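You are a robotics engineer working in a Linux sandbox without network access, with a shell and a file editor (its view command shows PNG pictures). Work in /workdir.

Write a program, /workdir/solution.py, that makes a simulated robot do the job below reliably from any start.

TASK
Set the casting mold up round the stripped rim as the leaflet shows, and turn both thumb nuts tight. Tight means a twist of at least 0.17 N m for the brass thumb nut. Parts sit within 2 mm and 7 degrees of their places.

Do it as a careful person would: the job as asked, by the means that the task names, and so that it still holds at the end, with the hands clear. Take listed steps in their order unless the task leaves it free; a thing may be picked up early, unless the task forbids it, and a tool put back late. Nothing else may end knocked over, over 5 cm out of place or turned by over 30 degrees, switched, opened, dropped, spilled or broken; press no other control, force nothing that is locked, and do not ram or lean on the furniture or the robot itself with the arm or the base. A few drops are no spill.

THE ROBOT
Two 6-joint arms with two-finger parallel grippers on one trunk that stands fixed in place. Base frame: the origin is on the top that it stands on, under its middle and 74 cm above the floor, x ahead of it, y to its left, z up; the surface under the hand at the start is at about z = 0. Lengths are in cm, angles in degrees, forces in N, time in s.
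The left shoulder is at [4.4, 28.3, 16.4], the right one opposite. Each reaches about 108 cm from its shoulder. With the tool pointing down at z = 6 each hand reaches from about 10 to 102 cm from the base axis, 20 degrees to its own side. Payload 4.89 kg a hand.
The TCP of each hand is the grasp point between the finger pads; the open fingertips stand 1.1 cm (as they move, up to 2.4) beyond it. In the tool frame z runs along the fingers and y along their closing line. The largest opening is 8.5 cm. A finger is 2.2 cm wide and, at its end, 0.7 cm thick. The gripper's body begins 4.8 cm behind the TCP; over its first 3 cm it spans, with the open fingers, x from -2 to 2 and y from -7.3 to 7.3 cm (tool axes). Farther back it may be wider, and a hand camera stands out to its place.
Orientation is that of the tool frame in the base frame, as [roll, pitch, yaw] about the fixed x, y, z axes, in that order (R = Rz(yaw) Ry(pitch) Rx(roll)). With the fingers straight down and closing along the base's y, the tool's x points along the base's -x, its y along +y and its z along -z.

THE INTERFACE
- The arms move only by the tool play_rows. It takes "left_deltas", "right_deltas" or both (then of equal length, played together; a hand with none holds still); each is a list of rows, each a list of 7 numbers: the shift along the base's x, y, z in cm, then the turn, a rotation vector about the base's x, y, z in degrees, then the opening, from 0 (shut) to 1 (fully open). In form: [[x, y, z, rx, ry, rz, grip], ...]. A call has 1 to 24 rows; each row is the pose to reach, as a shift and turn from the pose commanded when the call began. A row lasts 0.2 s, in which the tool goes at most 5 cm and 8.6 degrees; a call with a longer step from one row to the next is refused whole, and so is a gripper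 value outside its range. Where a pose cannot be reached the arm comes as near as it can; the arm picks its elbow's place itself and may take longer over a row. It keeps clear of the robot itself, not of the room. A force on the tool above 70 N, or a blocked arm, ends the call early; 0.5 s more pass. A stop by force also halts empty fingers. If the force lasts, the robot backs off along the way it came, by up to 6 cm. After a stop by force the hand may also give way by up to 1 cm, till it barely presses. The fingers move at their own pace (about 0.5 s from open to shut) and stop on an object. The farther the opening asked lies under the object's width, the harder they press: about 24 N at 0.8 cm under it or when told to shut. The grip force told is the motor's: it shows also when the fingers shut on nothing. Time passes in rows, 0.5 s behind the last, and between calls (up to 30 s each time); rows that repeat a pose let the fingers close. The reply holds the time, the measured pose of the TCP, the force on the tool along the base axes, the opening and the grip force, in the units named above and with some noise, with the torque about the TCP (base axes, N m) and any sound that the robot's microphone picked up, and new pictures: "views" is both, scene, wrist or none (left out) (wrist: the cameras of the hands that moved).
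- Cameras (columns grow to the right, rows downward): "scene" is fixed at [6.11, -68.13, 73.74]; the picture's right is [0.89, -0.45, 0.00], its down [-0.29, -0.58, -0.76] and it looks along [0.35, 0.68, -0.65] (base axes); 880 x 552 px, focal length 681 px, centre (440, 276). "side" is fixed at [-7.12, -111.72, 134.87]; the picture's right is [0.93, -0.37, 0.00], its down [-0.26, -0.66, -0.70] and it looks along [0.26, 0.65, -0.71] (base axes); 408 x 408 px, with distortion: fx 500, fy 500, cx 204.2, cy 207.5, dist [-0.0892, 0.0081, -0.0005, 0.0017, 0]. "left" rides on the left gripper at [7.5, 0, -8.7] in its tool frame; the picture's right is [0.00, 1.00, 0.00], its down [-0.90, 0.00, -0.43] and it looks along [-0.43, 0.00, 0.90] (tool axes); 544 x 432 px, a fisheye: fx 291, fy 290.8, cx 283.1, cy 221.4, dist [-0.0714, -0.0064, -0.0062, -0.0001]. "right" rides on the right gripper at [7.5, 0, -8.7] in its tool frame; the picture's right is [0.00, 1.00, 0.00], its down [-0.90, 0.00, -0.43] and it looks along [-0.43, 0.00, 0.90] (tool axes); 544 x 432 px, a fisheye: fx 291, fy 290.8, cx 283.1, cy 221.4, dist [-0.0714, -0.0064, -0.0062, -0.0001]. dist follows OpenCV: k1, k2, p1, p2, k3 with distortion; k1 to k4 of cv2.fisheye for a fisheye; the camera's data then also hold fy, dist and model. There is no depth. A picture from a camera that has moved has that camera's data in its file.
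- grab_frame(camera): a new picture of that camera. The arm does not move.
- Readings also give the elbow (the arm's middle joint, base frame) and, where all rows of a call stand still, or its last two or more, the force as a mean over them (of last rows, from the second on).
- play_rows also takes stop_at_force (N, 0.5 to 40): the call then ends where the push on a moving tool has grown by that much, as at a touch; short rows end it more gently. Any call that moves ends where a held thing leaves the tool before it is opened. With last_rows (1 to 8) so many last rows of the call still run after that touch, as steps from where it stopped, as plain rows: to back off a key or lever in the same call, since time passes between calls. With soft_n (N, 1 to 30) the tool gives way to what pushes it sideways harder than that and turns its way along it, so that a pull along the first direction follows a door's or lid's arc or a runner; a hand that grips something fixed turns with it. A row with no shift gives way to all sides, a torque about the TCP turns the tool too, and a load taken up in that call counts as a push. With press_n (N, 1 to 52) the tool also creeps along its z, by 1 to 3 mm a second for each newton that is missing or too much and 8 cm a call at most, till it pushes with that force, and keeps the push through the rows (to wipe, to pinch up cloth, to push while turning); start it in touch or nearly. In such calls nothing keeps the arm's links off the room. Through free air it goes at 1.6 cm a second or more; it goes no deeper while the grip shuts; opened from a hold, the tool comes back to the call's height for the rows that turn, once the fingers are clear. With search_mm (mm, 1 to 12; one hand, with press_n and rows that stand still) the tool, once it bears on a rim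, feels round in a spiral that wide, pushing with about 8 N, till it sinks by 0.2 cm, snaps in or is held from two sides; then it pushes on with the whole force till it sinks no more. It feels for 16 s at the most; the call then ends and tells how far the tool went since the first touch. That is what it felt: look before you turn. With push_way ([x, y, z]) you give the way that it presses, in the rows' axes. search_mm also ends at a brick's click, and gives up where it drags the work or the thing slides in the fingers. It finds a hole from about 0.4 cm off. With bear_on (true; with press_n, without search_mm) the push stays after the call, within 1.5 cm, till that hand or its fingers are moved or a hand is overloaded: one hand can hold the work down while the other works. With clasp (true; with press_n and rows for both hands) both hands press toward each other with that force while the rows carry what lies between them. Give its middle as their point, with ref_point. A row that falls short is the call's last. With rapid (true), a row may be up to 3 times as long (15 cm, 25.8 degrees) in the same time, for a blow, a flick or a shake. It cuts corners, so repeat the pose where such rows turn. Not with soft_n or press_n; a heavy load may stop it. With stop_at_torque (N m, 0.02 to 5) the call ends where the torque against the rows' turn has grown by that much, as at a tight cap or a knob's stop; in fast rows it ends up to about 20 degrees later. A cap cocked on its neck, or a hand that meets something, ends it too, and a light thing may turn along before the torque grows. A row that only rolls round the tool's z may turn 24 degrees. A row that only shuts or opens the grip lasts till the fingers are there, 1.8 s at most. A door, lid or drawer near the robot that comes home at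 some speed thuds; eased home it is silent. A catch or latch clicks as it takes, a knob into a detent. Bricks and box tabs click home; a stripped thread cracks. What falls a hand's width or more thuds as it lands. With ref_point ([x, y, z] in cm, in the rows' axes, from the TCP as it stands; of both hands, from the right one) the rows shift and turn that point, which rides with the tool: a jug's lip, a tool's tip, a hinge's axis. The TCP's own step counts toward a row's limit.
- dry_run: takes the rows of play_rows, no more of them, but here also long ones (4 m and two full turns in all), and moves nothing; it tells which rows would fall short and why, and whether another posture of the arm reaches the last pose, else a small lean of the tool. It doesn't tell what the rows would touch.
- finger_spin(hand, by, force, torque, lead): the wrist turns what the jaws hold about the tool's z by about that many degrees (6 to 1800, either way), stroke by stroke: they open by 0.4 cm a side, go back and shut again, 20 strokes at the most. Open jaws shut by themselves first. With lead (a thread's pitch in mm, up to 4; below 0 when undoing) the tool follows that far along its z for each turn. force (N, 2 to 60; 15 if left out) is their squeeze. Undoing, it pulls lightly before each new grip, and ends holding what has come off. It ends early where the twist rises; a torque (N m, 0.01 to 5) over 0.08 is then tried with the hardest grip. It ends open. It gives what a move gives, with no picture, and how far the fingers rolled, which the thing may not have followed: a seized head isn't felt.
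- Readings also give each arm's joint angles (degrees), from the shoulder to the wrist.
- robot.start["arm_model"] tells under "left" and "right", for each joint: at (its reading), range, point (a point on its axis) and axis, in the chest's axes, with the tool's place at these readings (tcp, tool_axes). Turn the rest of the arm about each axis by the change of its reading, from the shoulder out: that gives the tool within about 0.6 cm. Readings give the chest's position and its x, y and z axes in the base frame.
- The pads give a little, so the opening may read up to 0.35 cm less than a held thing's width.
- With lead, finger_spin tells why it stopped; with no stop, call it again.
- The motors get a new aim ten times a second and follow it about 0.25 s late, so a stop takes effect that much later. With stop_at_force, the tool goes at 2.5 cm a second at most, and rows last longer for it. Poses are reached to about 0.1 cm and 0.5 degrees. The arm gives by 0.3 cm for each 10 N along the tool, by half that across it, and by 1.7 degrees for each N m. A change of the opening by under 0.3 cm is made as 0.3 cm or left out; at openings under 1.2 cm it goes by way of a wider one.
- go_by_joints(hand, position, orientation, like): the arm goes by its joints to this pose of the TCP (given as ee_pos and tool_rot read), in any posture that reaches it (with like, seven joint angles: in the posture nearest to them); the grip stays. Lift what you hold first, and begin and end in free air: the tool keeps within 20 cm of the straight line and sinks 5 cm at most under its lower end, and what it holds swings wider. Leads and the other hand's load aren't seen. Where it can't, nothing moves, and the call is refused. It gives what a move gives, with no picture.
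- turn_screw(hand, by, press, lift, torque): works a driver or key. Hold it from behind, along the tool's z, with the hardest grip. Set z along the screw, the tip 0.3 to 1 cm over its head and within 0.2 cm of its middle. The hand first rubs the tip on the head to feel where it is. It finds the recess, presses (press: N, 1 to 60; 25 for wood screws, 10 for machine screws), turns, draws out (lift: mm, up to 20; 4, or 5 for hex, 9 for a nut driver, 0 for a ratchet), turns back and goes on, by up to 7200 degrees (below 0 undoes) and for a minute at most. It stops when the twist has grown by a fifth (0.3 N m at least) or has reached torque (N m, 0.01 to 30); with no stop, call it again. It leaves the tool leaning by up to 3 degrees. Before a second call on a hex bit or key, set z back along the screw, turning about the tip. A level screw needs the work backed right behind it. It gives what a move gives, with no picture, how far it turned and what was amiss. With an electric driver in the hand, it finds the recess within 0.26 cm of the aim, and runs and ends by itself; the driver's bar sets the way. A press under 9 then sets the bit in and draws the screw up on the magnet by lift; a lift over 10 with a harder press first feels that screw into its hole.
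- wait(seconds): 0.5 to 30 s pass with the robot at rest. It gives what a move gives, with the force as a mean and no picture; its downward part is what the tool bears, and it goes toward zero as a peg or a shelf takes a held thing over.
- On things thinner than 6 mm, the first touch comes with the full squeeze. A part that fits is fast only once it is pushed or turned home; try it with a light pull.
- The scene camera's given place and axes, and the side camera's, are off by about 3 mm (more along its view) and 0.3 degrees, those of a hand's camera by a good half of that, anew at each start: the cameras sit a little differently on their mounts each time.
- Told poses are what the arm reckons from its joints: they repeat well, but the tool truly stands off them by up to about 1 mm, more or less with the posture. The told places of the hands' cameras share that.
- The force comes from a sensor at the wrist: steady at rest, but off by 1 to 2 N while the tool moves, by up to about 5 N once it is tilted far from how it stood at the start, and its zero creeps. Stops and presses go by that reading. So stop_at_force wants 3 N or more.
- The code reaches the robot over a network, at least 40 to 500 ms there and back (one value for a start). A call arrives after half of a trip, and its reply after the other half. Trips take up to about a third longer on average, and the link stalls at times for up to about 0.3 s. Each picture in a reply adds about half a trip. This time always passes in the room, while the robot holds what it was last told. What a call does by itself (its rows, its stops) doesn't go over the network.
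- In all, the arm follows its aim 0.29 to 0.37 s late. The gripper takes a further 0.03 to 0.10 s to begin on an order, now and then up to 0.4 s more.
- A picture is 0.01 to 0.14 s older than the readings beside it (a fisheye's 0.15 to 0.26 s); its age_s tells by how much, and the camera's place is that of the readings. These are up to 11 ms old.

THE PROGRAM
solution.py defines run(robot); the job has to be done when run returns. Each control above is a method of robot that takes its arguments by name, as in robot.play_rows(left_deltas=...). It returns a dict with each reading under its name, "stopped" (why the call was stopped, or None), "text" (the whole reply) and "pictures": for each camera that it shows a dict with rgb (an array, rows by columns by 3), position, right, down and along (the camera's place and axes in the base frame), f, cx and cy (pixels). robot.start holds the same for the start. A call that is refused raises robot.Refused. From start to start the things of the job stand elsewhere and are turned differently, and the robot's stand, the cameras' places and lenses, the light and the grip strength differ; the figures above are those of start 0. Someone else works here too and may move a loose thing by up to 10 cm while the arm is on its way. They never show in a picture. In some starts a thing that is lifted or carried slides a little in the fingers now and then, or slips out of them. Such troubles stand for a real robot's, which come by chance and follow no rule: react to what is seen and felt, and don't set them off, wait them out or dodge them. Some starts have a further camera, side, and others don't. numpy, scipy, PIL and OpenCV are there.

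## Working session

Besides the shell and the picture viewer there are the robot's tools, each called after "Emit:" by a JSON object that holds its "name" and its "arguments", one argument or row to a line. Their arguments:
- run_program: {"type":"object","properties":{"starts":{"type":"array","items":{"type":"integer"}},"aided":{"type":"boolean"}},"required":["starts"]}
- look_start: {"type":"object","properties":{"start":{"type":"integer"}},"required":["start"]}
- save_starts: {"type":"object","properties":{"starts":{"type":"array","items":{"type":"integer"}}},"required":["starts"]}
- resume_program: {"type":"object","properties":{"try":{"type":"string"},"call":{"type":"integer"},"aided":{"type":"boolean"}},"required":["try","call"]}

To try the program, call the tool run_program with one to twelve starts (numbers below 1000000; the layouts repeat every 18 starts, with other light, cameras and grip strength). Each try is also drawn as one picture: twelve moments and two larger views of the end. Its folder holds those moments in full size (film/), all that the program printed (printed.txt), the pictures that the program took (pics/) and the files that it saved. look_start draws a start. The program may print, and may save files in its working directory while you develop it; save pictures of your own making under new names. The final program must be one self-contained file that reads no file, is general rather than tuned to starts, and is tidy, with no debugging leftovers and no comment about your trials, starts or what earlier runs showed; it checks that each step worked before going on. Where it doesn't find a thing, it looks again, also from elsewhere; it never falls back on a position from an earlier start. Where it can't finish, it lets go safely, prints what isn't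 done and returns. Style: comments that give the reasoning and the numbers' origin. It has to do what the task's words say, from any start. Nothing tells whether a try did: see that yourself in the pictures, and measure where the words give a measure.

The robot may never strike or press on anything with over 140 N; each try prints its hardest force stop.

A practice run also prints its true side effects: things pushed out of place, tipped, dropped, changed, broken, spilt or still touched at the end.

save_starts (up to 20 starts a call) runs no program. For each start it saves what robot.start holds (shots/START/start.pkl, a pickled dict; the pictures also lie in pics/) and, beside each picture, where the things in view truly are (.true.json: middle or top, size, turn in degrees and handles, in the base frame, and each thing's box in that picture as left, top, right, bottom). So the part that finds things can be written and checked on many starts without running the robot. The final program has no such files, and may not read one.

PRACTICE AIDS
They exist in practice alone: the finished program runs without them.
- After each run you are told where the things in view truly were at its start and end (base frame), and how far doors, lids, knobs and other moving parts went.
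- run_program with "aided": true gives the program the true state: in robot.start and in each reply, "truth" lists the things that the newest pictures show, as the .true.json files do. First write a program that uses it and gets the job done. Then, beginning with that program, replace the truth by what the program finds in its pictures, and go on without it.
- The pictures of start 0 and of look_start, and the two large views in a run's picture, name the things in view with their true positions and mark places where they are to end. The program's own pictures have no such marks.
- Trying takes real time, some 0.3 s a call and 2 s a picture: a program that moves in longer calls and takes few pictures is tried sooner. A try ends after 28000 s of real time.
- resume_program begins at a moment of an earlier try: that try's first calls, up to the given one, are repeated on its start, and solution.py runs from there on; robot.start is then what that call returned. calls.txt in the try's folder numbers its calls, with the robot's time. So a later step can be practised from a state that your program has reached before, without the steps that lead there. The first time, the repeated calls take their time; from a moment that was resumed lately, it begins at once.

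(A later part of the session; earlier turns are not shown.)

```bash
cd /workdir; cat src/g_job.py src/z_debug.py
```

```text
# ---------------------------------------------------------------------------
# The job. One hand works at a time; the other is swung out of its way.
# ---------------------------------------------------------------------------

# From 29 cm up a camera covers about 30 by 60 cm, so these stops show each place three times or more.
SURVEY = (40, 22), (28, 12), (38, 2), (28, -10), (40, -16), (36, -32), (28, -24)
TWIST = 0.25        # N m; half as much again as the 0.17 that is asked
PITCH = 1.0         # mm, of the M6 studs
TRIES = 5           # for each step


class Job:
    def __init__(self, robot):
        readings = dict(robot.start)
        self.hand, self.idle = Hand(robot, "left", readings), Hand(robot, "right", readings)
        self.bench = Bench()
        self.load = None        # the held part, with its pose in the tool's axes

    # --- Moving ------------------------------------------------------------

    def room(self, pose, limit, opening=None, but=None, stretch=1.0, loaded=False):
        """The clearance of the hand at that pose."""
        movers = [gripper(pose, self.hand.width if opening is None else opening)]
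        if loaded and self.load:
            movers.append(Body(self.load.shape, pose @ self.load.pose))
        return clearance(movers, self.bench.things(but), limit, stretch)

    def route(self, goal):
        """Up, across and down, no higher than it takes to pass 1 cm clear of everything."""
        hand = self.hand
        opening = hand.width if self.load else max(hand.width, hand.opening)
        for height in (*np.arange(max(hand.aim.t[2], goal.t[2]), HIGH, 1.5), HIGH):
            corners = hand.aim.at_height(height), goal.at_height(height)
            if all(self.room(pose, 1.0, opening, loaded=True) >= 1.0 for pose in (corners[0], *hand.way(*corners, 2.0))):
                break
        return *corners, goal

    def look_from(self, pose):
        pose = self.hand.reachable(pose)
        while self.room(pose, 1.5, loaded=True) < 1.5 and pose.t[2] < HIGH:
            pose = pose.shifted(Z)
        return self.hand.look(*self.route(pose))

    def look_at(self, body, yaw):
        """Two pictures, from about 20 degrees to either side, with the body clear of the fingers."""
        above = Pose(body.middle, pointing(yaw)).at_height(max(body.points()[:, 2].max() + 7, 11))
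        poses = [above @ Pose((-3, y, 0)) for y in (-6.5, 6.5)]
        return [self.look_from(pose) for pose in sorted(poses, key=lambda pose: apart(pose.t, self.hand.aim.t))]

    def take_hand(self, point):
        """Change hands if the point is too near this arm's foot."""
        if self.hand.distance(point) < NEAREST + 0.5:
            self.change_hands()

    def change_hands(self):
        self.hand.park(112)
        self.hand, self.idle = self.idle, self.hand
        self.hand.unpark()
        if not self.hand.mount:
            self.calibrate()

    # --- Getting to know the table -------------------------------------------

    def survey(self):
        hand = self.hand
        hand.opening = FULL_OPEN if not self.load else hand.opening
        hand.move(hand.aim.at_height(HIGH if not self.bench.base else max(hand.aim.t[2], 29)))
        views = [hand.look(hand.reachable(Pose((x, y, 29), pointing(0)))) for x, y in SURVEY]
        self.bench.find_fixtures(views)
        if not hand.mount:
            self.calibrate()
            for view in views:
                view.pose = view.told @ hand.mount
            self.bench.find_fixtures(views)
        self.bench.find_parts(views)
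        log_bench(self.bench)  # DEBUG

    def calibrate(self):
        """The camera may sit 0.2 cm off its told place. Seen with the hand turned five ways,
        the base must stay where it is, and that tells the error."""
        hand, base, views = self.hand, self.bench.base, []
        hand.opening = FULL_OPEN
        for yaw, lean in ((50, 0), (-10, 0), (-90, 25), (-90, 0), (-130, -15)):
            R = pointing(hand.side * yaw, lean)
            sight = turn(-(CAMERA_TILT - 5) * Y) @ Z
            views.append(self.look_from(Pose(base.pose(3 * Z) - R @ (CAMERA_AT + 22 * sight), R)))
        base.pose = levelled(base.pose).at_height(BOARD_THICK)
        (support,), mount = fit(views, [base], [FLAT], self.bench.built(), ARM, MOUNT, (7, 5, *COARSE[1:]))
        log("mount", hand.name, show(mount), show(base.pose), round(support, 2))  # DEBUG
        if support < FOUND:
            raise Trouble(f"the {hand.name} camera could not be checked on the base")
        hand.mount = mount

    def inspect(self, part):
        """Look at a loose part from close by, and follow it if it has been moved."""
        for _ in range(3):
            self.take_hand(part.middle)
            self.hand.opening = FULL_OPEN
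            was = part.middle
            yaw = yaw_and_lean(next(iter(self.grasps(part)), self.hand.aim).R)[0]
            if not self.bench.locate(part, self.look_at(part, yaw)):
                self.bench.loose.remove(part)
                self.bench.ruled_out.append((part.shape, was))
                raise Trouble("it is not where it was seen")
            if apart(part.middle, was) < 2:
                return
        raise Trouble("it doesn't stay in one place")

    # --- Picking up and putting down -------------------------------------------

    def opening_for(self, shape):
        # The fingers overshoot on their way to an opening under 1.2.
        return float(np.clip(KINDS[shape].width + 1.0, 1.3, FULL_OPEN))

    def best_first(self, options, shape, but=None):
        """Of (pose, drawback) pairs, the poses with room for the fingers, open and shut; the roomiest first.
        Under the fingertips a quarter of the gap will do."""
        rated = []
        for pose, drawback in options:
            if abs(self.hand.roll(pose)) < 160:
                gap = min(self.room(pose, 0.5, opening, but, 4.0)
                          for opening in (KINDS[shape].width, self.opening_for(shape)))
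                turning = abs(self.hand.roll(pose) - self.hand.roll(self.hand.aim))
                rated += [(drawback + turning / 4000 - gap, pose)] * int(gap > 0.1)
        return [pose for _, pose in sorted(rated, key=lambda pair: pair[0])]

    def grasps(self, part):
        """Poses in which to take a part from above."""
        kind = KINDS[part.shape]
        reach = fingertip(kind.width - 0.15)
        if part.pose.tilt > 45:
            # Across its axis, at its thick end.
            at = part.pose(Z * (0.6 if part.shape is DOME else 2.4))
            at[2] = part.points()[:, 2].min() + reach
            options = [(Pose(at + tip * Z, pointing(heading(part.pose.R[:, 2]) + yaw)), tip / 2)
                       for yaw in (0, 180) for tip in (0.2, 0.75)[:1 + (part.shape is CONE)]]
        else:
            # A part on the table beside the board is taken higher up, where the fingers clear the board.
            options = [(part.pose @ Pose(Z * (kind.tip + higher + reach), pointing(yaw)), higher / 2)
                       for yaw in kind.yaws for higher in (0, 0.45)[:1 + (part.shape in ROUND)]]
        return self.best_first(options, part.shape, part)

    def pick(self, part, grasps):
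        """Take the part by the first of these grasps that is in reach."""
        hand, kind = self.hand, KINDS[part.shape]
        rise = part.points()[:, 2].max() + 0.6
        approach = lambda grasp: grasp.shifted(Z * (rise - gripper(grasp, kind.width).points()[:, 2].min()))
        grasp = next((grasp for grasp in grasps[:6] if hand.reaches(approach(grasp), grasp)), None)
        if not grasp:
            self.change_hands()
            raise Trouble("the hand can't get at it")
        hand.opening = self.opening_for(part.shape)
        hand.move(*self.route(approach(grasp)), settle=1)
        if hand.feel((grasp, 0.3)) and hand.pose.t[2] > grasp.t[2] + (0.45 if part.shape in ROUND else 0.15):
            hand.move(approach(grasp))
            raise Trouble("a finger met something on the way down")
        # 0.8 under the width gives the full grip, and on nothing the fingers don't swing down into the table.
        hand.set_opening(max(kind.width - 0.9, 0))
        log("  grip", hand.name, show(hand.pose), hand.width, hand.read("contact_force"))  # DEBUG
        if abs(hand.width - kind.width) > 0.25:
            hand.set_opening(self.opening_for(part.shape))
            raise Trouble("the fingers didn't close on it")
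        # The pads square the part up and centre it between them.
        held = hand.pose.inv() @ part.pose
        if part.shape in ROUND:
            held = held @ level(0, 0, 0, heading(held.R[1]) - 90)
        across = held.R[:, np.abs(held.R[1]).argmax()]
        held = held.turned(swing(across, Y * np.sign(across[1])), held(part.shape.middle))
        self.load = Body(part.shape, held.shifted(-Y * held(part.shape.middle)[1]))
        self.bench.loose.remove(part)

    def holding(self):
        return self.load and abs(self.hand.width - KINDS[self.load.shape].width) < 0.3

    def let_go(self):
        part = Body(self.load.shape, self.hand.pose @ self.load.pose)
        self.hand.set_opening(min(self.opening_for(part.shape), max(KINDS[part.shape].width + 0.6, 1.3)))
        self.load = None
        return part

    def free_spots(self):
        """Places on the board, those in the open and near the hand first."""
        bench, hand = self.bench, self.hand
        inside = bench.board.shape.solids[0]
        spots = [np.array([x, y, BOARD_THICK]) for x in np.arange(*TABLE[:2], 2.0) for y in np.arange(*TABLE[2:], 2.0)]
        spots = [p for p in spots if inside.distance(p[None] - 0.5 * Z, 100)[0] < -3.5 and 32 < hand.distance(p) < 70]
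        taken = np.vstack([thing.points()[:, :2] for thing in bench.things(bench.board)])
        gaps = [np.linalg.norm(taken - p[:2], axis=1).min() * (bench.floor(p) < 1) for p in spots]
        order = np.argsort([0.03 * apart(p, hand.aim.t) - min(gap, 7) for p, gap in zip(spots, gaps)])
        return [spots[i] for i in order]

    def put_down(self, turns, then=lambda part: ()):
        """Put the held part on a free spot of the board, turned in one of these ways.
        Where it is to be taken again in a special pose, then(part) gives that pose."""
        hand, shape = self.hand, self.load.shape
        for spot in self.free_spots()[:60]:
            for R in turns:
                part = Body(shape, resting(shape, R, spot, BOARD_THICK))
                goal = part.pose @ self.load.pose.inv()
                poses = [goal, *then(part)]
                # Where the fingers reach lower than the part, they touch first and it drops that little.
                if (clearance([part], self.bench.things(self.bench.board), 2.0) >= 0.55
                        and all(self.room(pose.shifted(1.5 * Z), 1.0, self.opening_for(shape)) >= 1.0 for pose in poses)
                        and all(hand.reaches(pose.shifted(3 * Z), pose) for pose in poses)):
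                    hand.move(*self.route(goal.shifted(1.5 * Z)))
                    hand.feel((goal.shifted(0.7 * Z), 0.25), (goal.shifted(-0.3 * Z), 0.08))
                    part = self.let_go()
                    part.pose = resting(shape, R, part.middle, BOARD_THICK)
                    self.bench.loose.insert(0, part)
                    hand.move(hand.aim.shifted(Z * (shape.size[2] + 2)))
                    return part
        raise Trouble("there is no room to put it down")

    def leaning_grasp(self, part):
        """The pose in which to take a lying part so that it can be stood up: the hand comes from its top end,
        halfway between level and upright, and leans as far the other way when the part stands.
        The pad's tip is set so that one corner clears the board now and the other then."""
        lean, tip = {DOME: (40, (0.26, 0, 0.5)), CONE: (35, (0, 0, 1.9))}[part.shape]
        axes = Pose(part.pose.t, turn(heading(part.pose.R[:, 2]) * Z) @ turn(part.pose.tilt * Y) @ turn(180 * Z))
        tool = pointing(0, -lean)
        return axes @ Pose(tip - tool[:, 2] * fingertip(KINDS[part.shape].width), tool)

    def stand_up(self, part):
        """A leaning wrist stays high only if it leans across the arm, and over the board only
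        if that is inward. A part that doesn't lie that way is first laid so."""
        hand = self.hand
        inward = lambda point: hand.bearing(point) - hand.side * 90
        grasp = self.leaning_grasp(part)
        if (abs(wrap(heading(part.pose.R[:, 2]) - inward(part.middle))) < 35
                and self.room(grasp, 0.3, self.opening_for(part.shape), part, 4.0) > 0.2 and hand.reaches(grasp)):
            self.pick(part, [grasp])
            upright = swing(part.pose.R[:, 2], Z) @ (hand.pose @ self.load.pose).R
            self.put_down([turn(yaw * Z) @ upright for yaw in (0, 30, -30)])
        else:
            self.pick(part, self.grasps(part))
            R = (hand.pose @ self.load.pose).R
            yaw = inward(self.bench.base.middle - 12 * X) - heading(R[:, 2])
            self.put_down([turn(yaw * Z) @ R], lambda part: [self.leaning_grasp(part)])

    def fetch(self, shape):
        """Find a part of this shape and take it up, upright."""
        if not any(part.shape is shape for part in self.bench.loose):
            self.survey()
        for _ in range(6):
            part = next((part for part in self.bench.loose if part.shape is shape), None)
            if not part:
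                self.bench.ruled_out = []
                raise Trouble("it is nowhere in sight")
            self.inspect(part)
            if part.pose.tilt < 45:
                return self.pick(part, self.grasps(part))
            self.stand_up(part)
        raise Trouble("it could not be stood up")

    # --- Building ----------------------------------------------------------------

    def tool_at(self, seat, yaw):
        """The tool's pose with the held part in that seat, turned by yaw."""
        return self.bench.seat(self.load.shape, seat) @ level(0, 0, 0, yaw) @ self.load.pose.inv()

    def line_up(self, seat, yaw):
        """Hold the part 1 cm over where it would first touch. One picture then shows both the base and how the
        part sits in the fingers, in which it may have slid down. Returns the tool's pose at the seat."""
        hand, shape = self.hand, self.load.shape
        for _ in range(3):
            hover = self.tool_at(seat, yaw).shifted(Z * (KINDS[shape].entry + 1.0))
            view = hand.look(*(self.route(hover) if apart(hover.t, hand.aim.t) > 1 else [hover]))
            if not self.holding():
                raise Trouble("it slipped out of the fingers")
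            slack = np.abs(self.load.pose.R.T) @ (0.05, 0.04, 0.2), np.abs(self.load.pose.R.T) @ (0.2, 1.2, 0.3)
            parts = [Body(shape, hand.pose @ self.load.pose.shifted(slid * Z)) for slid in (0, 0.3, 0.6)]
            supports = [fit([view], [part], [np.concatenate(slack)], reaches=(3, 2, 1.5))[0][0] for part in parts]
            part = parts[np.argmax(np.array(supports) + (0.04, 0, 0))]
            before = self.load.pose  # DEBUG
            if max(supports) > 0.4:
                self.load.pose = hand.pose.inv() @ part.pose
            log("  in hand", view.number, show(self.load.pose @ before.inv()), (self.load.middle - before(shape.middle)).round(2), np.round(supports, 2))  # DEBUG
            self.bench.measure([view], others=[Body(shape, hand.pose @ self.load.pose)], reaches=COARSE)
            goal = self.tool_at(seat, yaw)
            if apart(goal.t, hover.t) < 0.3:
                return goal
        raise Trouble("it could not be lined up")

    def insert(self, seat):
        """Lower the held part into its seat. Its play is about 0.05 cm, no more than the arm's scatter,
        so where it catches on the way in, the hand feels round for the hole."""
        hand, shape = self.hand, self.load.shape
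        kind = KINDS[shape]
        yaws = ANY if shape in ROUND else (0,) if shape is PLATE else (0, 180)
        poses = {self.tool_at(seat, yaw).shifted(Z * (kind.rest + 0.15)): yaw for yaw in yaws}
        # With the camera over the middle, the fingers hide least of the base.
        options = [(pose, 0.005 * apart(pose(CAMERA_AT), self.bench.base.middle)) for pose in poses]
        ranked = self.best_first(options, shape) or sorted(poses, key=lambda pose: abs(hand.roll(pose)))
        yaw = poses[ranked[0]]
        for _ in range(3):
            goal = self.line_up(seat, yaw)
            at = lambda height: goal.shifted(height * Z)
            above = lambda: hand.pose.t[2] - goal.t[2] - kind.rest
            legs = [(at(kind.entry + 0.3), 0.2), (at(kind.entry - 0.35), 0.1), (at(kind.rest + 0.4), 0.3),
                    (at(kind.rest - 0.3), 0.1)]
            hand.feel(*(legs if kind.entry - kind.rest > 1 else legs[::3]))
            log("  down", (goal.R.T @ (hand.pose.t - goal.t)).round(2), "above %.2f" % above(), show(hand.pose))  # DEBUG
            if above() > 0.2 and self.holding():
                hand.search()
                log("  search", (goal.R.T @ (hand.pose.t - goal.t)).round(2), "above %.2f" % above(), hand.readings["stopped"])  # DEBUG
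            if above() < 0.4 and self.holding():
                return
            hand.move(hand.aim.at_height(goal.t[2] + kind.entry + 1.0))
        raise Trouble("it doesn't go into its place")

    def seen_in_seat(self, shape, seat, height=0.0):
        """Look whether a part sits in its seat, or that high above it. Returns the part as seen, and the verdict."""
        hand = self.hand
        yaw = yaw_and_lean(hand.aim.R)[0]
        for turned in (0, 70 if hand.roll(hand.aim) < 0 else -70):
            part = Body(shape, self.bench.seat(shape, seat).shifted(height * Z))
            views = self.look_at(part, yaw + turned)
            self.bench.measure(views, others=[part], view_slack=ARM, reaches=COARSE)
            wanted = self.bench.seat(shape, seat).shifted(height * Z)
            parts = [Body(shape, wanted.shifted(higher * Z)) for higher in (0, 0.6)]
            others = [self.bench.base, *self.bench.built()]
            supports = [fit(views, [part], [np.array([0.1, 0.1, 0.2, 2, 2, 1])], others)[0][0] for part in parts]
            part = parts[np.argmax(supports)]
            off = wanted.inv()(part.middle) - shape.middle
            log("  seated", views[0].number, show(wanted.inv() @ part.pose), off.round(2), np.round(supports, 2))  # DEBUG
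            if max(supports) > 0.45 and np.hypot(*off[:2]) < 0.2 and abs(off[2]) < 0.25 and part.pose.tilt < 5:
                return part, True
        return part, False

    def place(self, shape, seat):
        self.fetch(shape)
        self.insert(seat)
        part = self.let_go()
        self.hand.move(self.hand.aim.at_height(part.points()[:, 2].max() + 4))
        part, seated = self.seen_in_seat(shape, seat, KINDS[NUT].rest if shape is NUT else 0.0)
        if not seated:
            self.bench.loose.insert(0, part)
            raise Trouble("it doesn't sit in its place")
        self.bench.placed.append((shape, levelled(self.bench.base.pose.inv() @ part.pose).at_height(seat.t[2])
                                  if shape is PLATE else seat))

    def tighten(self, seat):
        """Run a nut down its stud, six turns, and on until the wrist feels the twist."""
        hand, kind = self.hand, KINDS[NUT]
        shape, _ = self.bench.placed.pop()
        try:
            nut = Body(NUT, self.bench.seat(NUT, seat).shifted(kind.rest * Z))
            grasp = Pose(nut.pose.t + Z * (kind.tip + fingertip(kind.width)), pointing(hand.bearing(nut.middle)))
            hand.opening = self.opening_for(NUT)
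            hand.move(*self.route(grasp.shifted(1.8 * Z)), settle=1)
            if hand.feel((grasp, 0.3)):
                raise Trouble("a finger met something on the way down")
            rolled, tight = 0, False
            while rolled < 8 * 360 and not tight:
                reply = hand.call("finger_spin", hand=hand.name, by=1080, lead=PITCH, torque=TWIST)
                hand.aim, hand.opening = hand.pose, hand.width
                rolled += max(abs(float(reply["fingers rolled"])), 200)
                tight = "torque asked for" in reply["text"]
                log("  spin", reply["fingers rolled"], reply["stopped"], show(hand.pose))  # DEBUG
            hand.move(hand.aim.shifted(3 * Z))
            if not (self.seen_in_seat(NUT, seat)[1] and tight):
                raise Trouble("the nut is not tight on the frame")
        finally:
            self.bench.placed.append((shape, seat))

    # --- The whole -----------------------------------------------------------------

    def recover(self):
        """After trouble: put down what is still held, and get the hand up and free."""
        hand = self.hand
        if self.holding():
            R = (hand.pose @ self.load.pose).R
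            R = swing(R[:, 2], Z) @ R if angle(R[:, 2], Z) < 45 else R
            self.put_down([turn(yaw * Z) @ R for yaw in (0, 90)])
        self.load = None
        hand.move(hand.aim.at_height(max(hand.aim.t[2], 15)))

    def attempt(self, what, action, *arguments):
        for _ in range(TRIES):
            try:
                log_step(self, what)  # DEBUG
                self.recover() if self.troubled else None
                self.troubled = False
                action(*arguments)
                return True
            except Trouble as trouble:
                print(f"{what}: {trouble}")
                self.troubled = True
        return False

    def run(self):
        self.troubled = False
        self.idle.park(112)
        tasks = [("looking over the table", self.survey)]
        for shape, seat in STEPS:
            tasks.append((f"placing the {KINDS[shape].name}", self.place, shape, seat))
            if shape is NUT:
                tasks.append(("tightening the nut", self.tighten, seat))
        tasks = log_tasks(self, tasks)  # DEBUG
        while tasks and self.attempt(*tasks[0]):
            tasks.pop(0)
        self.recover()
        print("Not done: " + ", ".join(task[0] for task in tasks) if tasks else "The mold is set up and both nuts are tight.")


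def run(robot):
    Job(robot).run()


import os, pickle, time  # DEBUG
LOG = {"n": 0, "calls": 0, "t0": time.process_time()}  # DEBUG
CONFIG = {}  # DEBUG
def log(*a): print(*a, flush=True)  # DEBUG
def log_call(hand, control, arguments, reply):  # DEBUG
    LOG["calls"] += 1; LOG["clock"] = reply["clock"]  # DEBUG
    odd = [l for l in reply["text"].split("\n") if not l.startswith(("left_", "right_", "left j", "right j", "chest", "truth", "clock", "fingers rolled", "strokes", "picture", "view")) and "the push" not in l and "touch" not in l]  # DEBUG
    with open("trace.txt", "a") as f: print(LOG["calls"], reply["clock"], hand.name, control, {k: (len(v) if "deltas" in k else v) for k, v in arguments.items()}, show(hand.pose), hand.width, hand.read("contact_force"), [l[:300] for l in reply["text"].split("\n") if not l.startswith(("left_", "right_", "left j", "right j", "chest", "truth", "clock"))], file=f)  # DEBUG
def log_view(hand, view):  # DEBUG
    LOG["n"] += 1; view.number = LOG["n"]; m = hand.mount or Pose()  # DEBUG
    pickle.dump(dict(rgb=view.image.astype(np.uint8), told=(view.told.t, view.told.R), mount=(m.t, m.R), hand=hand.name, grippers=[(hand.width, hand.pose.t, hand.pose.R)], truth=hand.readings.get("truth"), focal=view.focal, centre=view.centre, bend=view.bend, clock=LOG["clock"]), open("v%03d.pkl" % LOG["n"], "wb"))  # DEBUG
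def show(p):  # DEBUG
    return "(%.2f %.2f %.2f | %.1f %.1f %.1f)" % (*p.t, *Rotation.from_matrix(p.R).as_euler("xyz", degrees=True))  # DEBUG
SHAPES = {k: v for k, v in dict(globals()).items() if isinstance(v, Shape)}  # DEBUG
def shape_name(s): return next((k for k, v in SHAPES.items() if v is s), None)  # DEBUG
def log_bench(b):  # DEBUG
    log("bench base", show(b.base.pose), "stand", b.stand and show(b.stand.pose), "leaflet", b.leaflet and show(b.leaflet.pose), "board x %.1f" % b.board.points()[:, 0].min())  # DEBUG
    log("  ", "; ".join("%s %.1f %.1f" % (shape_name(p.shape), *p.pose.t[:2]) for p in b.loose))  # DEBUG
def dump_state(job):  # DEBUG
    b = job.bench; P = lambda p: p and (p.t, p.R); B = lambda x: x and (shape_name(x.shape), P(x.pose))  # DEBUG
    return dict(hand=job.hand.name, hands={h.name: (P(h.mount), P(h.aim), h.opening) for h in (job.hand, job.idle)}, board=b.board and b.board.shape.solids[0].points[:8], leaflet=B(b.leaflet), base=B(b.base), stand=B(b.stand), loose=[B(x) for x in b.loose], placed=[(shape_name(s), P(p)) for s, p in b.placed], load=B(job.load), view=LOG["n"], task=LOG.get("task", 0))  # DEBUG
def load_bench(b, d):  # DEBUG
    B = lambda x: x and Body(SHAPES[x[0]], Pose(*x[1]))  # DEBUG
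    s = Shape((0, 0, BOARD_THICK)); s.solids.append(Solid(d["board"], 0.5)); b.board = Body(s, Pose())  # DEBUG
    b.leaflet, b.base, b.stand, b.loose = B(d["leaflet"]), B(d["base"]), B(d["stand"]), [B(x) for x in d["loose"]]  # DEBUG
    b.placed = [(SHAPES[s], Pose(*p)) for s, p in d["placed"]]  # DEBUG
def load_state(job, d):  # DEBUG
    if job.hand.name != d["hand"]: job.hand, job.idle = job.idle, job.hand  # DEBUG
    for h in (job.hand, job.idle):  # DEBUG
        m, a, h.opening = d["hands"][h.name]; h.mount, h.aim = m and Pose(*m), Pose(*a)  # DEBUG
    load_bench(job.bench, d); job.load = d["load"] and Body(SHAPES[d["load"][0]], Pose(*d["load"][1]))  # DEBUG
def log_step(job, what):  # DEBUG
    LOG["task"] = LOG["all"] - len(LOG["tasks"]) - LOG["cut"]  # DEBUG
    log("==", what, "task", LOG["task"], "clock", LOG.get("clock"), "view", LOG["n"], "cpu %.0f" % (time.process_time() - LOG["t0"]))  # DEBUG
    pickle.dump(dump_state(job), open("state_%s.pkl" % LOG.get("clock"), "wb"))  # DEBUG
def log_tasks(job, tasks):  # DEBUG
    LOG["all"] = len(tasks); first = 0  # DEBUG
    if CONFIG.get("state"):  # DEBUG
        d = pickle.load(open(CONFIG["state"], "rb")); load_state(job, d); first = d["task"]  # DEBUG
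    last = CONFIG.get("last", len(tasks)); LOG["cut"] = len(tasks) - last  # DEBUG
    LOG["tasks"] = tasks[first:last]  # DEBUG
    return LOG["tasks"]  # DEBUG
```

```bash
cd /workdir; cat dev/lab.py; cat dev/exp6.py; ls dev; ls runs; nproc; free -g; ls src
```

```text
import sys, pickle, glob, types, os
sys.path.insert(0,'/workdir/dev')
from PIL import Image
_src=''.join(open(f).read() for f in sorted(glob.glob('/workdir/src/[a-y]_*.py')))+open('/workdir/src/z_debug.py').read()
open('/tmp/sol_lab.py','w').write(_src); sys.path.insert(0,'/tmp')
from sol_lab import *
import sol_lab as S
def lv(run,n):
    d=pickle.load(open('/workdir/runs/%s/v%03d.pkl'%(run,n),'rb'))
    t,R=d['told']
    pic=dict(rgb=d['rgb'],position=t,right=R[:,0],down=R[:,1],along=R[:,2],f=d['focal'][0],fy=d['focal'][1],cx=d['centre'][0],cy=d['centre'][1],dist=d['bend'][:4][::-1])
    v=View(pic,Pose(*d['mount']),[gripper(Pose(t,R),o,False) for o,t,R in d['grippers']][0]); v.truth=d['truth']; v.hand=d['hand']; v.number=n; v.raw=d
    return v
def grid(ims, cols, f='/tmp/m.png'):
    h=max(i.shape[0] for i in ims); w=max(i.shape[1] for i in ims)
    rows=(len(ims)+cols-1)//cols
    o=np.zeros((rows*h,cols*w,3),np.uint8)
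    for k,i in enumerate(ims):
        if i.ndim==2: i=np.dstack([i]*3)
        o[k//cols*h:k//cols*h+i.shape[0],k%cols*w:k%cols*w+i.shape[1]]=i
    Image.fromarray(o).save(f)
def shot(v,P,half,out=360,bodies=(),others=(),gamma=0.7):
    q=v.project(np.array(P,float)); k=2*half/out
    M=np.array([[k,0,q[0]-half],[0,k,q[1]-half]])
    im=cv2.warpAffine(v.image,M,(out,out),flags=cv2.INTER_CUBIC|cv2.WARP_INVERSE_MAP)
    im=np.ascontiguousarray((255*(np.clip(im,0,255)/255)**gamma).astype(np.uint8))
    for b in bodies:
        p,px,n=v.edges(b,[o for o in (*bodies,*others) if o is not b])
        if len(p)<1: continue
        off,st=v.nearest_edge(px,n,1.5)
        for a,o,s in zip(px,off,st):
            cv2.circle(im,tuple(((a-q+half)/k).round().astype(int).tolist()),1,(0,255,0) if abs(o)<0.8 and s>2.5 else (255,0,255),-1)
    cv2.putText(im,str(getattr(v,'number','')),(3,14),0,0.5,(255,255,255),1)
    return im

NAMES = {'green pattern plate': 'PLATE', 'stripped master rim': 'RIM', 'red pouring cone': 'CONE', 'yellow register dome': 'DOME', 'long mold wall': 'LONG_WALL',
        'short mold wall': 'SHORT_WALL', 'black clamp frame': 'FRAME', 'brass thumb nut': 'NUT', 'mold base': 'BASE', 'slotted wall stand': 'STAND'}
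def survey(start, run='006'):
    vs=[]; truth=[]
    for k in range(3):
        for h in ('left','right'):
            d=pickle.load(open('/workdir/runs/%s_start%d/s%d_%s.pkl'%(run,start,k,h),'rb'))
            r=d['reading'] if 'reading' in d else d
            g=[gripper(Pose(r[n+'_ee_pos'],Rotation.from_euler('xyz',r[n+'_tool_rot'],degrees=True).as_matrix()),r[n+'_width'],False) for n in (h,)][0]
            vs.append(View(d,Pose(),g)); vs[-1].hand=h
            for t in d['truth']:
                if not any(t['name']==u['name'] and np.linalg.norm(np.array(t['centre'])-u['centre'])<0.5 for u in truth): truth.append(t)
    return vs,truth
START = int(os.getcwd().split("start")[-1])
def true_of(job, name):
    return [t for t in (job.hand.readings.get("truth") or []) if name in t["name"]]
def reach_map(job):
    L, R = job.hand, job.idle
    print(job.hand.robot.start["arm_model"])
    for hand, idle in ((L, R), (R, L)):
        if hand is R:
            R.move(R.aim, *(Pose((*(R.pivot + 48 * turn(-a * Z)[:2, 0]), HIGH), pointing(-a)) for a in (112, 85, 55)))
            L.move(L.aim.at_height(HIGH), *(Pose((*(L.pivot + 45 * turn(a * Z)[:2, 0]), HIGH), pointing(a)) for a in (0, 30, 55, 85, 112)))
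            R.move(R.aim, *(Pose((*(R.pivot + 45 * turn(-a * Z)[:2, 0]), HIGH), pointing(-a)) for a in (30, 0)))
        hand.move(hand.aim.at_height(HIGH), Pose((35, 0, 25), pointing(0)))
        s = hand.side
        for r, a in ((37, 112), (48, 112), (56, 112), (48, 135)):
            pose = Pose((*(idle.pivot + r * turn(idle.side * a * Z)[:2, 0]), HIGH), pointing(idle.side * a))
            v = idle.look(pose)
            print(hand.name, "idle at", r, a, "view", v.number, idle.readings[idle.name + "_elbow"], idle.readings[idle.name + "_joint angles"])
            for z in (3, 13, 29):
                out = []
                for x in (10, 16, 22, 30, 40):
                    cell = ""
                    for yaw in (0, -90 * s, 90 * s):
                        last = "--"
                        poses = [Pose((x, -s * y, z), pointing(yaw)) for y in range(10, 50, 4)]
                        rows = hand.rows([Pose((30, 0, z), pointing(yaw)), *poses])
                        t = hand.robot.dry_run(**rows)["text"]
                        import re
                        bad = [int(k) for k in re.findall(r"row (\d+)", t)] if "fall short" in t else []
                        cell += " %2d" % (10 + 4 * (min(bad) - 3) if bad else 46)
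                    out.append("x%d:%s" % (x, cell))
                print("  z", z, " | ".join(out))
        print(t)
    # leaning reach for the right hand in the open
    hand = R
    for spot in ((25, -5), (25, 12), (25, -15), (44, 12)):
        out = ""
        for b in range(0, 360, 30):
            for lean in (50, -40):
                p = Pose((*spot, 3), pointing(b, lean))
                out += "1" if hand.reaches(p.shifted(6 * Z), p) else "0"
            out += " "
        print(spot, out)

def search_test(job):
    job.survey(); hand = job.hand
    shape, seat = STEPS[0]
    job.fetch(shape)
    def trial(shape, seat, yaw, off, press, mm):
        kind = KINDS[shape]
        goal = job.line_up(seat, yaw)
        goal = Pose(goal.t + job.bench.base.pose.R @ (off[0], off[1], 0), turn(off[2] * Z) @ goal.R)
        at = lambda h: goal.shifted(h * Z)
        touched = hand.feel((at(kind.entry + 0.3), 0.2), (at(kind.entry - 0.6), 0.1))
        z0 = hand.pose.t[2] - goal.t[2]; t0 = hand.readings["clock"]
        if touched:
            hand.play([hand.aim] * 3, press_n=press, search_mm=mm)
        print(KINDS[shape].name, off, press, mm, "touched", touched, "z %.2f -> %.2f" % (z0, hand.pose.t[2] - goal.t[2]), "t %.1f" % (hand.readings["clock"] - t0), hand.width, hand.read("ft_torque"), str(hand.readings["stopped"])[28:90], [(t["centre"], t["yaw"], t["tilt"]) for t in true_of(job, "base") + true_of(job, KINDS[shape].name.split()[0] if shape in WALLS else KINDS[shape].name)], flush=True)
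        ok = job.holding()
        hand.move(hand.aim.at_height(goal.t[2] + kind.entry + 1.0))
        return ok
    for off, press, mm in (((0.12, 0, 0), 4, 2), ((-0.12, 0, 0), 4, 2), ((0, 0.12, 0), 4, 2), ((0.1, -0.12, 0), 4, 2), ((0, 0, 1.2), 4, 2), ((0.15, 0, 0), 3, 3), ((-0.15, 0.1, 0), 3, 3), ((0.15, 0.1, 0), 5, 3), ((-0.15, -0.1, 0.5), 5, 3)):
        if not trial(shape, seat, 0, off, press, mm):
            job.load = None; job.bench.loose.insert(0, Body(PLATE, job.bench.seat(PLATE, seat))); hand.move(hand.aim.at_height(14)); job.fetch(shape)
    job.insert(seat); job.let_go(); hand.move(hand.aim.at_height(14)); job.bench.placed.append((PLATE, seat))
    for k in (7, 5):
        shape, seat = STEPS[k]
        job.fetch(shape)
        for off, press, mm in (((0.13, 0, 0), 4, 2), ((0, 0.13, 0), 4, 2), ((-0.13, -0.13, 0), 4, 3), ((0, 0, 1.5), 4, 3)):
            if not trial(shape, seat, 0, off, press, mm): break
        if job.holding():
            job.insert(seat); job.let_go()
        job.load = None; hand.move(hand.aim.at_height(16))

def drop_test(job, stage, order):
    rng = np.random.default_rng(START)
    job.survey()
    for k in range(stage):
        job.attempt("place", job.place, *STEPS[k])
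    for k in order:
        shape, seat = STEPS[k]
        try:
            job.fetch(shape); hand = job.hand
            yaws = ANY if shape in ROUND else (0,) if shape is PLATE else (0, 180)
            goal = min(((job.bench.base.pose @ seat) @ level(0, 0, 0, y) @ job.load.pose.inv() for y in yaws), key=lambda p: abs(hand.roll(p) - hand.roll(hand.aim)))
            a, b, c = job.route(goal.shifted(Z * (KINDS[shape].entry + 1)))
            hand.move(a)
            poses = hand.way(a, b, 3.0); rows = hand.rows(poses + poses[-1:] * 2)
            cut = int(rng.uniform(0.45, 1.0) * len(poses))
            for r in rows[hand.name + "_deltas"][cut:]: r[6] = min(1, (KINDS[shape].width + 0.8) / FULL_OPEN)
            hand.call("play_rows", **rows); hand.aim = hand.pose; job.load = None; hand.opening = FULL_OPEN
            hand.move(hand.aim.at_height(20)); v = hand.look(Pose((32, job.bench.base.pose.t[1] + 4, 27), pointing(0)))
            name = KINDS[shape].name.split()[0] if shape in WALLS else KINDS[shape].name
            new = [t for t in true_of(job, name) if all(apart(np.array(t["centre"]), th.middle) > 1 for th in job.bench.things() if th.shape is shape) and all(apart(np.array(t["centre"]), s) > 0.7 for s in SEEN)]
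            print("DROP", k, name, cut, len(poses), [(t["centre"], t["yaw"], t["tilt"]) for t in new], "first view", v.number, flush=True)
            pickle.dump(dump_state(job), open("drop_%d.pkl" % v.number, "wb"))
            for t in new[:1]:
                SEEN.append(np.array(t["centre"]))
                body = Body(NUT, Pose(t["centre"]).shifted(Z * (t["foot_top_z"][1] - t["centre"][2] - 1)))
                body = Body(NUT, Pose(t["centre"]))
                for yaw in (0, -90):
                    above = Pose(t["centre"], pointing(yaw)).at_height(14)
                    for y in (-8, 8):
                        job.look_from(above @ Pose((-1, y, 0)))
        except Trouble as e:
            print("trouble", e); job.load = None; job.hand.move(job.hand.aim.at_height(20))
    for x, y in SURVEY: v = job.hand.look(job.hand.reachable(Pose((x, y, 29), pointing(0))))
    print("last survey ends", v.number)
SEEN = []
def run(robot):
    job = Job(robot); job.troubled = False; LOG.update(all=0, tasks=[], cut=0)
    job.idle.park(112)
    if START == 0: reach_map(job); job.change_hands() if 0 else None
    elif START == 1: search_test(job)
    elif START == 2: drop_test(job, 5, (5, 7, 6, 8, 10, 9))
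    else: drop_test(job, 1, (1, 2, 3, 4, 10, 11, 5, 7, 6, 8))
base.py
cam.py
exp1.py
exp2.py
exp3.py
exp4.py
exp5.py
exp6.py
fitlab.py
l20.py
l21.py
l22.py
l23.py
l24.py
l25.py
lab.py
lab_head.py
m_base.py
m_rest.py
mont.py
undefined.py
002_start8
003_start0
004_start0
005_start0
006_start0
006_start1
006_start10
006_start11
006_start2
006_start3
006_start4
006_start5
006_start6
006_start7
006_start8
006_start9
007_start0
008_start0
009_start0
010_start0
011_start0
012_start0
013_start0
014_start0
015_start0
015_start3
015_start5
015_start6
016_start0
016_start1
016_start2
016_start4
2
               total        used        free      shared  buff/cache   available
Mem:               3           0           3           0           0           3
Swap:              0           0           0
a_geometry.py
b_parts.py
c_vision.py
d_finding.py
e_hands.py
f_bench.py
g_job.py
z_debug.py
```

```bash
cd /workdir; cat runs/015_start3/printed.txt | head -150; cat shots/5/pics/*scene*.true.json | head -80; ls shots/5 shots/5/pics
```

```text
== looking over the table task 0 clock 8.4 view 0 cpu 0
mount left (0.03 0.00 0.14 | -0.2 0.1 0.1) (38.35 -9.01 0.64 | 0.0 -0.0 -90.1) 0.86
slot -5.1 long wall 0.9
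slot -1.7 long wall 0.94
slot 1.7 short wall 0.91
slot 5.1 short wall 0.84
bench base (38.33 -9.06 0.68 | -0.0 -0.0 -90.1) stand (30.39 17.46 0.62 | -0.0 -0.0 89.8) leaflet (51.60 -8.60 0.60 | 0.0 0.0 0.0) board x 17.6
   PLATE 44.4 9.4; FRAME 32.8 -34.4; CONE 27.2 -8.6; RIM 16.6 18.4; NUT 27.2 -23.0; NUT 20.6 -9.0; DOME 16.2 -0.2; DOME 35.4 7.4; LONG_WALL 35.5 17.4; LONG_WALL 32.1 17.4; SHORT_WALL 28.7 17.4; SHORT_WALL 25.3 17.4
== placing the plate task 1 clock 45.4 view 12 cpu 11
  locate 13 plate (44.36 9.48 0.58 | -0.1 -0.1 89.9) [0.64]
  pins [0.1  0.68]
  grip left (44.33 9.49 2.79 | -180.0 0.1 89.6) 5.93 [-0.6  0.1  0.9]
  in hand 15 (0.01 0.03 -0.03 | -0.0 -0.1 -0.0) [ 0.    0.03 -0.03] [0.62 0.62 0.14]
  measure 15 (38.37 -9.01 0.66 | 0.1 -0.1 -90.2) [0.78]
  down [ 0.04  0.01 -3.91] above 3.91 (38.34 -8.95 7.95 | -179.9 0.0 89.6)
  search [-0.08  0.01  0.09] above -0.08 stopped in row 3 (left hand): it sank and bears again, or is held from two sides; the commanded pose is now the measured one
  measure 16 (38.36 -9.01 0.66 | 0.0 -0.0 -90.2) [0.88]
  seated 16 (0.05 0.02 -0.03 | 0.2 -0.3 -0.3) [ 0.04  0.02 -0.03] [0.78 0.64]
== placing the dome task 2 clock 83.7 view 17 cpu 12
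  locate 18 dome (16.08 0.19 -0.00 | -0.9 0.9 -0.0) [0.86, 0.42, 0.33, 0.43, 0.32, 0.39, 0.32, 0.3, 0.38, 0.45, 0.44, 0.38, 0.39]
  grip left (16.04 0.25 2.73 | 179.9 0.0 0.1) 1.37 [-0.2 -0.3  0.5]
  in hand 20 (-0.00 0.00 -0.00 | 0.0 0.0 0.0) [0. 0. 0.] [0.4  0.32 0.24]
  measure 20 (38.33 -9.02 0.63 | 0.0 -0.0 -90.1) [0.75 0.76]
  down [ 0.03 -0.07 -0.04] above 0.04 (40.14 -5.89 5.79 | 180.0 0.0 59.6)
  measure 21 (38.34 -9.01 0.64 | 0.1 -0.0 -90.2) [0.83 0.85]
  seated 21 (0.02 -0.00 -0.08 | 0.2 -0.4 -0.0) [ 0.01 -0.   -0.08] [0.87 0.87]
== placing the dome task 3 clock 111.3 view 22 cpu 14
  locate 23 dome (35.51 7.45 0.56 | -1.7 2.8 -0.1) [0.84, 0.33, 0.35, 0.36, 0.39, 0.36, 0.39, 0.44, 0.52, 0.44, 0.36, 0.43, 0.43]
  grip left (35.62 7.35 3.33 | -179.9 -0.1 74.7) 1.37 [0.2 0.1 0.6]
  in hand 25 (-0.02 -0.00 -0.17 | 0.0 -0.0 0.0) [-0.02 -0.   -0.17] [0.54 0.37 0.39]
  measure 25 (38.35 -8.98 0.69 | -0.0 0.1 -90.2) [0.77 0.77]
  down [-0.04  0.02 -0.49] above 0.49 (36.61 -6.04 6.15 | 179.8 0.1 89.7)
  search [ 0.21 -0.17  0.14] above -0.13 stopped in row 3 (left hand): it sank and bears again, or is held from two sides; the commanded pose is now the measured one
  measure 26 (38.34 -9.03 0.65 | 0.0 -0.1 -90.2) [0.88 0.77]
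  seated 26 (0.00 -0.03 -0.07 | -0.8 0.0 -0.0) [ 0.   -0.02 -0.07] [0.88 0.88]
== placing the rim task 4 clock 142.4 view 27 cpu 15
mount right (0.14 -0.09 -0.27 | -0.0 -0.2 0.0) (38.34 -8.98 0.64 | 0.0 -0.1 -90.4) 0.79
  locate 33 rim (17.12 17.74 0.34 | -3.5 -13.6 0.4) [0.65]
  grip right (16.46 17.95 2.92 | 170.4 -10.1 31.0) 3.51 [-0.1 -0.9 -0.8]
  in hand 35 (-0.04 0.01 -0.11 | 0.0 2.7 0.0) [ 0.04  0.01 -0.11] [0.68 0.46 0.39]
  measure 35 (38.33 -8.97 0.61 | 0.1 -0.0 -90.5) [0.77 0.7 ]
  down [-0.01 -0.01  0.01] above -0.01 (38.29 -8.52 5.56 | -179.8 2.5 -90.7)
  measure 36 (38.31 -8.95 0.65 | 0.1 0.1 -90.5) [0.83 0.81]
  seated 36 (-0.02 0.02 0.04 | 0.3 0.8 0.0) [-0.    0.01  0.04] [0.85 0.84]
== placing the cone task 5 clock 208.7 view 37 cpu 17
  locate 38 cone (27.21 -8.38 0.68 | -0.0 -0.1 0.0) [0.78, 0.41, 0.32, 0.35, 0.34, 0.35, 0.3, 0.33, 0.29, 0.36, 0.32, 0.37, 0.37]
  grip right (27.13 -8.30 4.60 | -179.9 0.2 -104.8) 2.36 [-0.1 -0.8 -0.4]
  in hand 40 (-0.04 0.00 -0.01 | -0.0 0.7 -0.0) [-0.01  0.   -0.01] [0.62 0.41 0.29]
  measure 40 (38.34 -8.98 0.64 | 0.0 0.0 -90.4) [0.69 0.42]
  down [-0.07  0.01  0.04] above -0.04 (38.21 -11.97 6.97 | -179.7 0.9 -90.1)
  measure 41 (38.33 -8.96 0.65 | 0.0 0.0 -90.4) [0.82 0.67]
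  seated 41 (-0.09 -0.03 -0.01 | 0.0 -0.4 -0.0) [-0.1  -0.03 -0.01] [0.68 0.71]
== placing the short wall task 6 clock 233.9 view 42 cpu 19
  locate 43 short wall (28.81 17.37 1.15 | -1.9 1.5 90.2) [0.8]
  grip right (28.61 17.47 6.48 | 179.7 0.0 -0.3) 5.68 [-0.1 -0.9 -0.3]
  in hand 45 (-0.00 -0.05 0.04 | 0.0 -1.7 0.0) [-0.1  -0.05  0.04] [0.61 0.31 0.45]
  measure 45 (38.30 -8.95 0.65 | 0.1 0.0 -90.4) [0.77]
  down [ 0.03  0.01 -0.58] above -0.11 (38.27 -3.61 7.80 | 179.9 -1.3 -90.3)
  measure 46 (38.29 -8.96 0.63 | 0.1 -0.0 -90.5) [0.82]
  seated 46 (-0.02 -0.01 0.02 | -0.0 0.1 0.1) [-0.02 -0.01  0.02] [0.85 0.83]
== placing the short wall task 7 clock 265.9 view 47 cpu 20
  locate 48 short wall (25.18 17.54 1.07 | 0.9 -0.7 89.7) [0.85]
  grip right (25.20 17.47 6.37 | 180.0 -0.1 -0.6) 5.68 [-0.2 -1.  -0.8]
  in hand 50 (0.01 0.07 0.08 | -0.0 -0.7 -0.1) [-0.03  0.07  0.09] [0.8  0.51 0.48]
  measure 50 (38.40 -9.01 0.60 | -0.0 -0.1 -90.4) [0.75]
  down [ 0.03 -0.01 -0.58] above -0.12 (38.29 -14.33 7.79 | 179.9 -0.6 89.3)
  measure 51 (38.41 -9.00 0.62 | -0.0 0.0 -90.4) [0.81]
  seated 51 (-0.03 0.00 0.03 | -0.1 -0.2 -0.3) [-0.04  0.01  0.03] [0.86 0.83]
== placing the long wall task 8 clock 302.7 view 52 cpu 21
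  locate 53 long wall (35.44 17.48 1.01 | 0.6 0.2 89.6) [0.91]
  grip right (35.46 17.47 6.58 | -179.9 0.0 89.7) 0.47 [ 0.  -1.2 -0.3]
  in hand 55 (0.02 0.03 -0.04 | 0.1 -0.2 0.3) [ 0.01  0.03 -0.04] [0.88 0.87 0.78]
  measure 55 (38.35 -9.01 0.62 | 0.1 -0.0 -90.4) [0.79]
  down [-0.02 -0.01 -0.04] above 0.04 (41.61 -9.07 7.40 | -179.9 0.0 89.7)
  measure 56 (38.39 -9.00 0.60 | 0.0 -0.0 -90.4) [0.81]
  seated 56 (-0.09 -0.04 0.01 | -0.3 -0.1 -0.3) [-0.09 -0.03  0.01] [0.94 0.94]
== placing the long wall task 9 clock 332.6 view 57 cpu 21
  locate 58 long wall (32.19 17.49 1.05 | -1.4 0.1 89.5) [0.94]
  grip right (32.11 17.53 6.60 | 179.9 -0.2 89.9) 0.51 [-0.4 -0.7  0. ]
  in hand 60 (0.01 0.10 -0.02 | 0.2 0.0 0.5) [ 0.01  0.08 -0.02] [0.74 0.73 0.6 ]
  measure 60 (38.39 -9.04 0.65 | 0.0 -0.0 -90.4) [0.81]
  down [-0.03 -0.   -0.03] above 0.03 (34.98 -9.02 7.40 | 179.4 -0.2 90.4)
  measure 61 (38.36 -9.04 0.63 | -0.1 -0.0 -90.4) [0.79]
  seated 61 (-0.09 0.06 0.00 | 0.7 -0.0 0.4) [-0.09  0.03  0.  ] [0.93 0.93]
== placing the frame task 10 clock 361.9 view 62 cpu 22
  locate 63 frame (33.09 -34.57 0.59 | 0.3 0.3 119.0) [0.87]
  grip right (33.12 -34.52 2.02 | -179.8 -0.0 118.7) 8.25 [-0.5 -1.1  0.9]
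  in hand 65 (-0.03 0.04 -0.08 | -0.0 -0.1 -0.3) [-0.03  0.05 -0.08] [0.73 0.57 0.52]
  measure 65 (38.35 -9.03 0.65 | -0.0 -0.0 -90.5) [0.75]
  down [ 0.05 -0.03 -0.05] above 0.05 (38.28 -8.92 7.64 | -179.8 -0.1 89.4)
  measure 66 (38.38 -9.00 0.65 | 0.1 0.0 -90.4) [0.71]
  seated 66 (-0.05 -0.01 -0.04 | 0.1 -0.0 -0.0) [-0.05 -0.01 -0.04] [0.74 0.44]
== placing the nut task 11 clock 390.1 view 67 cpu 23
  locate 68 nut (27.13 -22.98 0.61 | -2.9 1.2 -0.0) [0.83]
  grip right (27.22 -22.92 3.41 | 179.9 -0.2 74.7) 2.43 [ 0.3 -1.  -0.2]
  in hand 70 (-0.04 0.01 -0.00 | 0.0 0.5 0.0) [-0.02  0.01 -0.  ] [0.72 0.32 0.34]
  measure 70 (38.26 -8.96 0.68 | 0.0 0.0 -90.5) [0.64]
  down [-0.   -0.03 -0.56] above -0.04 (38.36 -2.01 10.43 | 179.9 0.2 -90.9)
  measure 71 (38.27 -8.96 0.66 | 0.0 -0.0 -90.6) [0.79]
  seated 71 (0.01 -0.01 -0.05 | 0.0 -0.8 -0.0) [-0.   -0.01 -0.05] [0.56 0.34]
== tightening the nut task 12 clock 420.4 view 72 cpu 24
  spin 1050.0 None (38.22 -1.92 10.13 | -179.8 0.3 66.0)
  spin 900.0 None (38.19 -1.94 9.92 | 180.0 0.1 66.3)
  spin 225.0 the twist at the wrist rose to the torque asked for (38.16 -1.96 9.88 | 179.8 -0.3 -119.7)
  measure 73 (38.18 -8.90 0.63 | 0.0 -0.0 -89.8) [0.78]
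  seated 73 (-0.03 0.05 0.05 | 0.9 1.5 0.0) [-0.01  0.04  0.05] [0.74 0.36]
== placing the nut task 13 clock 592.2 view 74 cpu 25
  locate 75 nut (20.60 -8.90 0.65 | 2.4 0.9 0.0) [0.81]
  grip right (20.58 -8.93 3.44 | -179.9 -0.2 -120.0) 2.49 [-0.4 -1.  -0.2]
  in hand 77 (-0.01 0.02 0.06 | -0.0 0.1 -0.0) [-0.01  0.02  0.06] [0.74 0.74 0.4 ]
  measure 77 (38.33 -8.97 0.64 | -0.0 -0.0 -89.6) [0.52]
  down [ 0.02 -0.   -1.05] above 0.45 (38.36 -15.93 10.98 | 180.0 0.0 90.7)
  search [-0.05 -0.06 -0.5 ] above -0.10 stopped in row 3 (right hand): it sank and bears again, or is held from two sides; the commanded pose is now the measured one
  measure 78 (38.40 -8.96 0.61 | 0.0 0.0 -89.8) [0.69]
  seated 78 (-0.01 -0.01 0.12 | 0.5 -1.2 -0.0) [-0.03 -0.02  0.12] [0.87 0.87]
== tightening the nut task 14 clock 622.9 view 79 cpu 25
  spin 1050.0 None (38.18 -15.98 10.08 | 179.3 0.4 50.3)
  spin 900.0 None (38.07 -16.02 9.90 | 179.7 0.3 50.0)
  spin 226.0 the twist at the wrist rose to the torque asked for (38.02 -16.01 9.77 | 179.9 -0.7 -137.2)
  measure 80 (38.15 -8.97 0.60 | 0.0 0.0 -90.8) [0.74]
  seated 80 (-0.06 0.05 0.03 | 2.0 1.9 0.0) [-0.04  0.03  0.03] [0.75 0.53]
The mold is set up and both nuts are tight.
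{"time_s": 0.0, "things": [{"name": "green pattern plate", "centre": [43.0, 20.9, 1.5], "size": [9.9, 5.9, 1.8], "yaw": -178.0, "tilt": 0, "foot_top_z": [0.6, 2.4], "box": [550, 212, 610, 242]}, {"name": "stripped master rim", "centre": [29.7, -5.6, 1.5], "size": [3.6, 3.4, 1.8], "yaw": 177.0, "tilt": 0, "foot_top_z": [0.6, 2.4], "box": [455, 291, 479, 315]}, {"name": "red pouring cone", "centre": [16.1, 22.1, 1.0], "size": [2.4, 2.4, 3.2], "yaw": -77.0, "tilt": 80, "foot_top_z": [-0.9, 3.0], "box": [426, 193, 445, 207]}, {"name": "yellow register dome", "centre": [14.5, 1.1, 0.7], "size": [1.4, 1.4, 1.6], "yaw": 22.0, "tilt": 90, "foot_top_z": [-0.2, 1.5], "box": [383, 258, 392, 269]}, {"name": "yellow register dome", "centre": [24.6, -21.7, 1.4], "size": [1.4, 1.4, 1.6], "yaw": 65.0, "tilt": 0, "foot_top_z": [0.6, 2.2], "box": [392, 364, 403, 378]}, {"name": "long mold wall", "centre": [32.0, 22.5, 3.2], "size": [9.7, 0.5, 4.4], "yaw": -90.0, "tilt": 0, "foot_top_z": [1.0, 5.4], "box": [513, 179, 529, 227]}, {"name": "short mold wall", "centre": [25.2, 22.5, 3.2], "size": [5.7, 0.5, 4.4], "yaw": -90.0, "tilt": 0, "foot_top_z": [1.0, 5.4], "box": [479, 179, 490, 215]}, {"name": "long mold wall", "centre": [35.4, 22.5, 3.2], "size": [9.7, 0.5, 4.4], "yaw": -90.0, "tilt": 0, "foot_top_z": [1.0, 5.4], "box": [533, 182, 547, 230]}, {"name": "short mold wall", "centre": [28.6, 22.5, 3.2], "size": [5.7, 0.5, 4.4], "yaw": -90.0, "tilt": 0, "foot_top_z": [1.0, 5.4], "box": [497, 182, 508, 218]}, {"name": "black clamp frame", "centre": [38.7, -27.9, 1.0], "size": [16.0, 8.2, 0.8], "yaw": 87.0, "tilt": 0, "foot_top_z": [0.6, 1.4], "box": [436, 377, 538, 498]}, {"name": "brass thumb nut", "centre": [17.9, -7.2, 1.3], "size": [2.5, 2.5, 1.4], "yaw": -10.0, "tilt": 0, "foot_top_z":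 [0.6, 2.0], "box": [380, 287, 398, 302]}, {"name": "brass thumb nut", "centre": [29.7, -21.6, 1.3], "size": [2.5, 2.5, 1.4], "yaw": -151.0, "tilt": 0, "foot_top_z": [0.6, 2.0], "box": [425, 368, 444, 387]}, {"name": "casting mold leaflet", "centre": [60.9, -4.0, 13.9], "size": [42.0, 19.3, 26.5], "yaw": -90.0, "tilt": 0, "foot_top_z": [0.6, 27.1], "box": [598, 110, 811, 481]}, {"name": "blue project board", "centre": [44.8, -4.0, 0.3], "size": [72.0, 54.0, 0.6], "yaw": -90.0, "tilt": 0, "foot_top_z": [0.0, 0.6], "box": [288, 180, 791, 552]}, {"name": "mold base", "centre": [38.3, -4.0, 4.4], "size": [17.2, 10.0, 7.6], "yaw": -90.0, "tilt": 0, "foot_top_z": [0.6, 8.2], "box": [479, 243, 569, 356]}, {"name": "slotted wall stand", "centre": [30.3, 22.5, 1.3], "size": [11.6, 12.8, 1.4], "yaw": -90.0, "tilt": 0, "foot_top_z": [0.6, 2.0], "box": [469, 187, 552, 236]}]}shots/5:
pics
start.pkl

shots/5/pics:
000_left.json
000_left.png
000_left.true.json
000_right.json
000_right.png
000_right.true.json
000_scene.json
000_scene.png
000_scene.true.json
000_side.json
000_side.png
000_side.true.json
```

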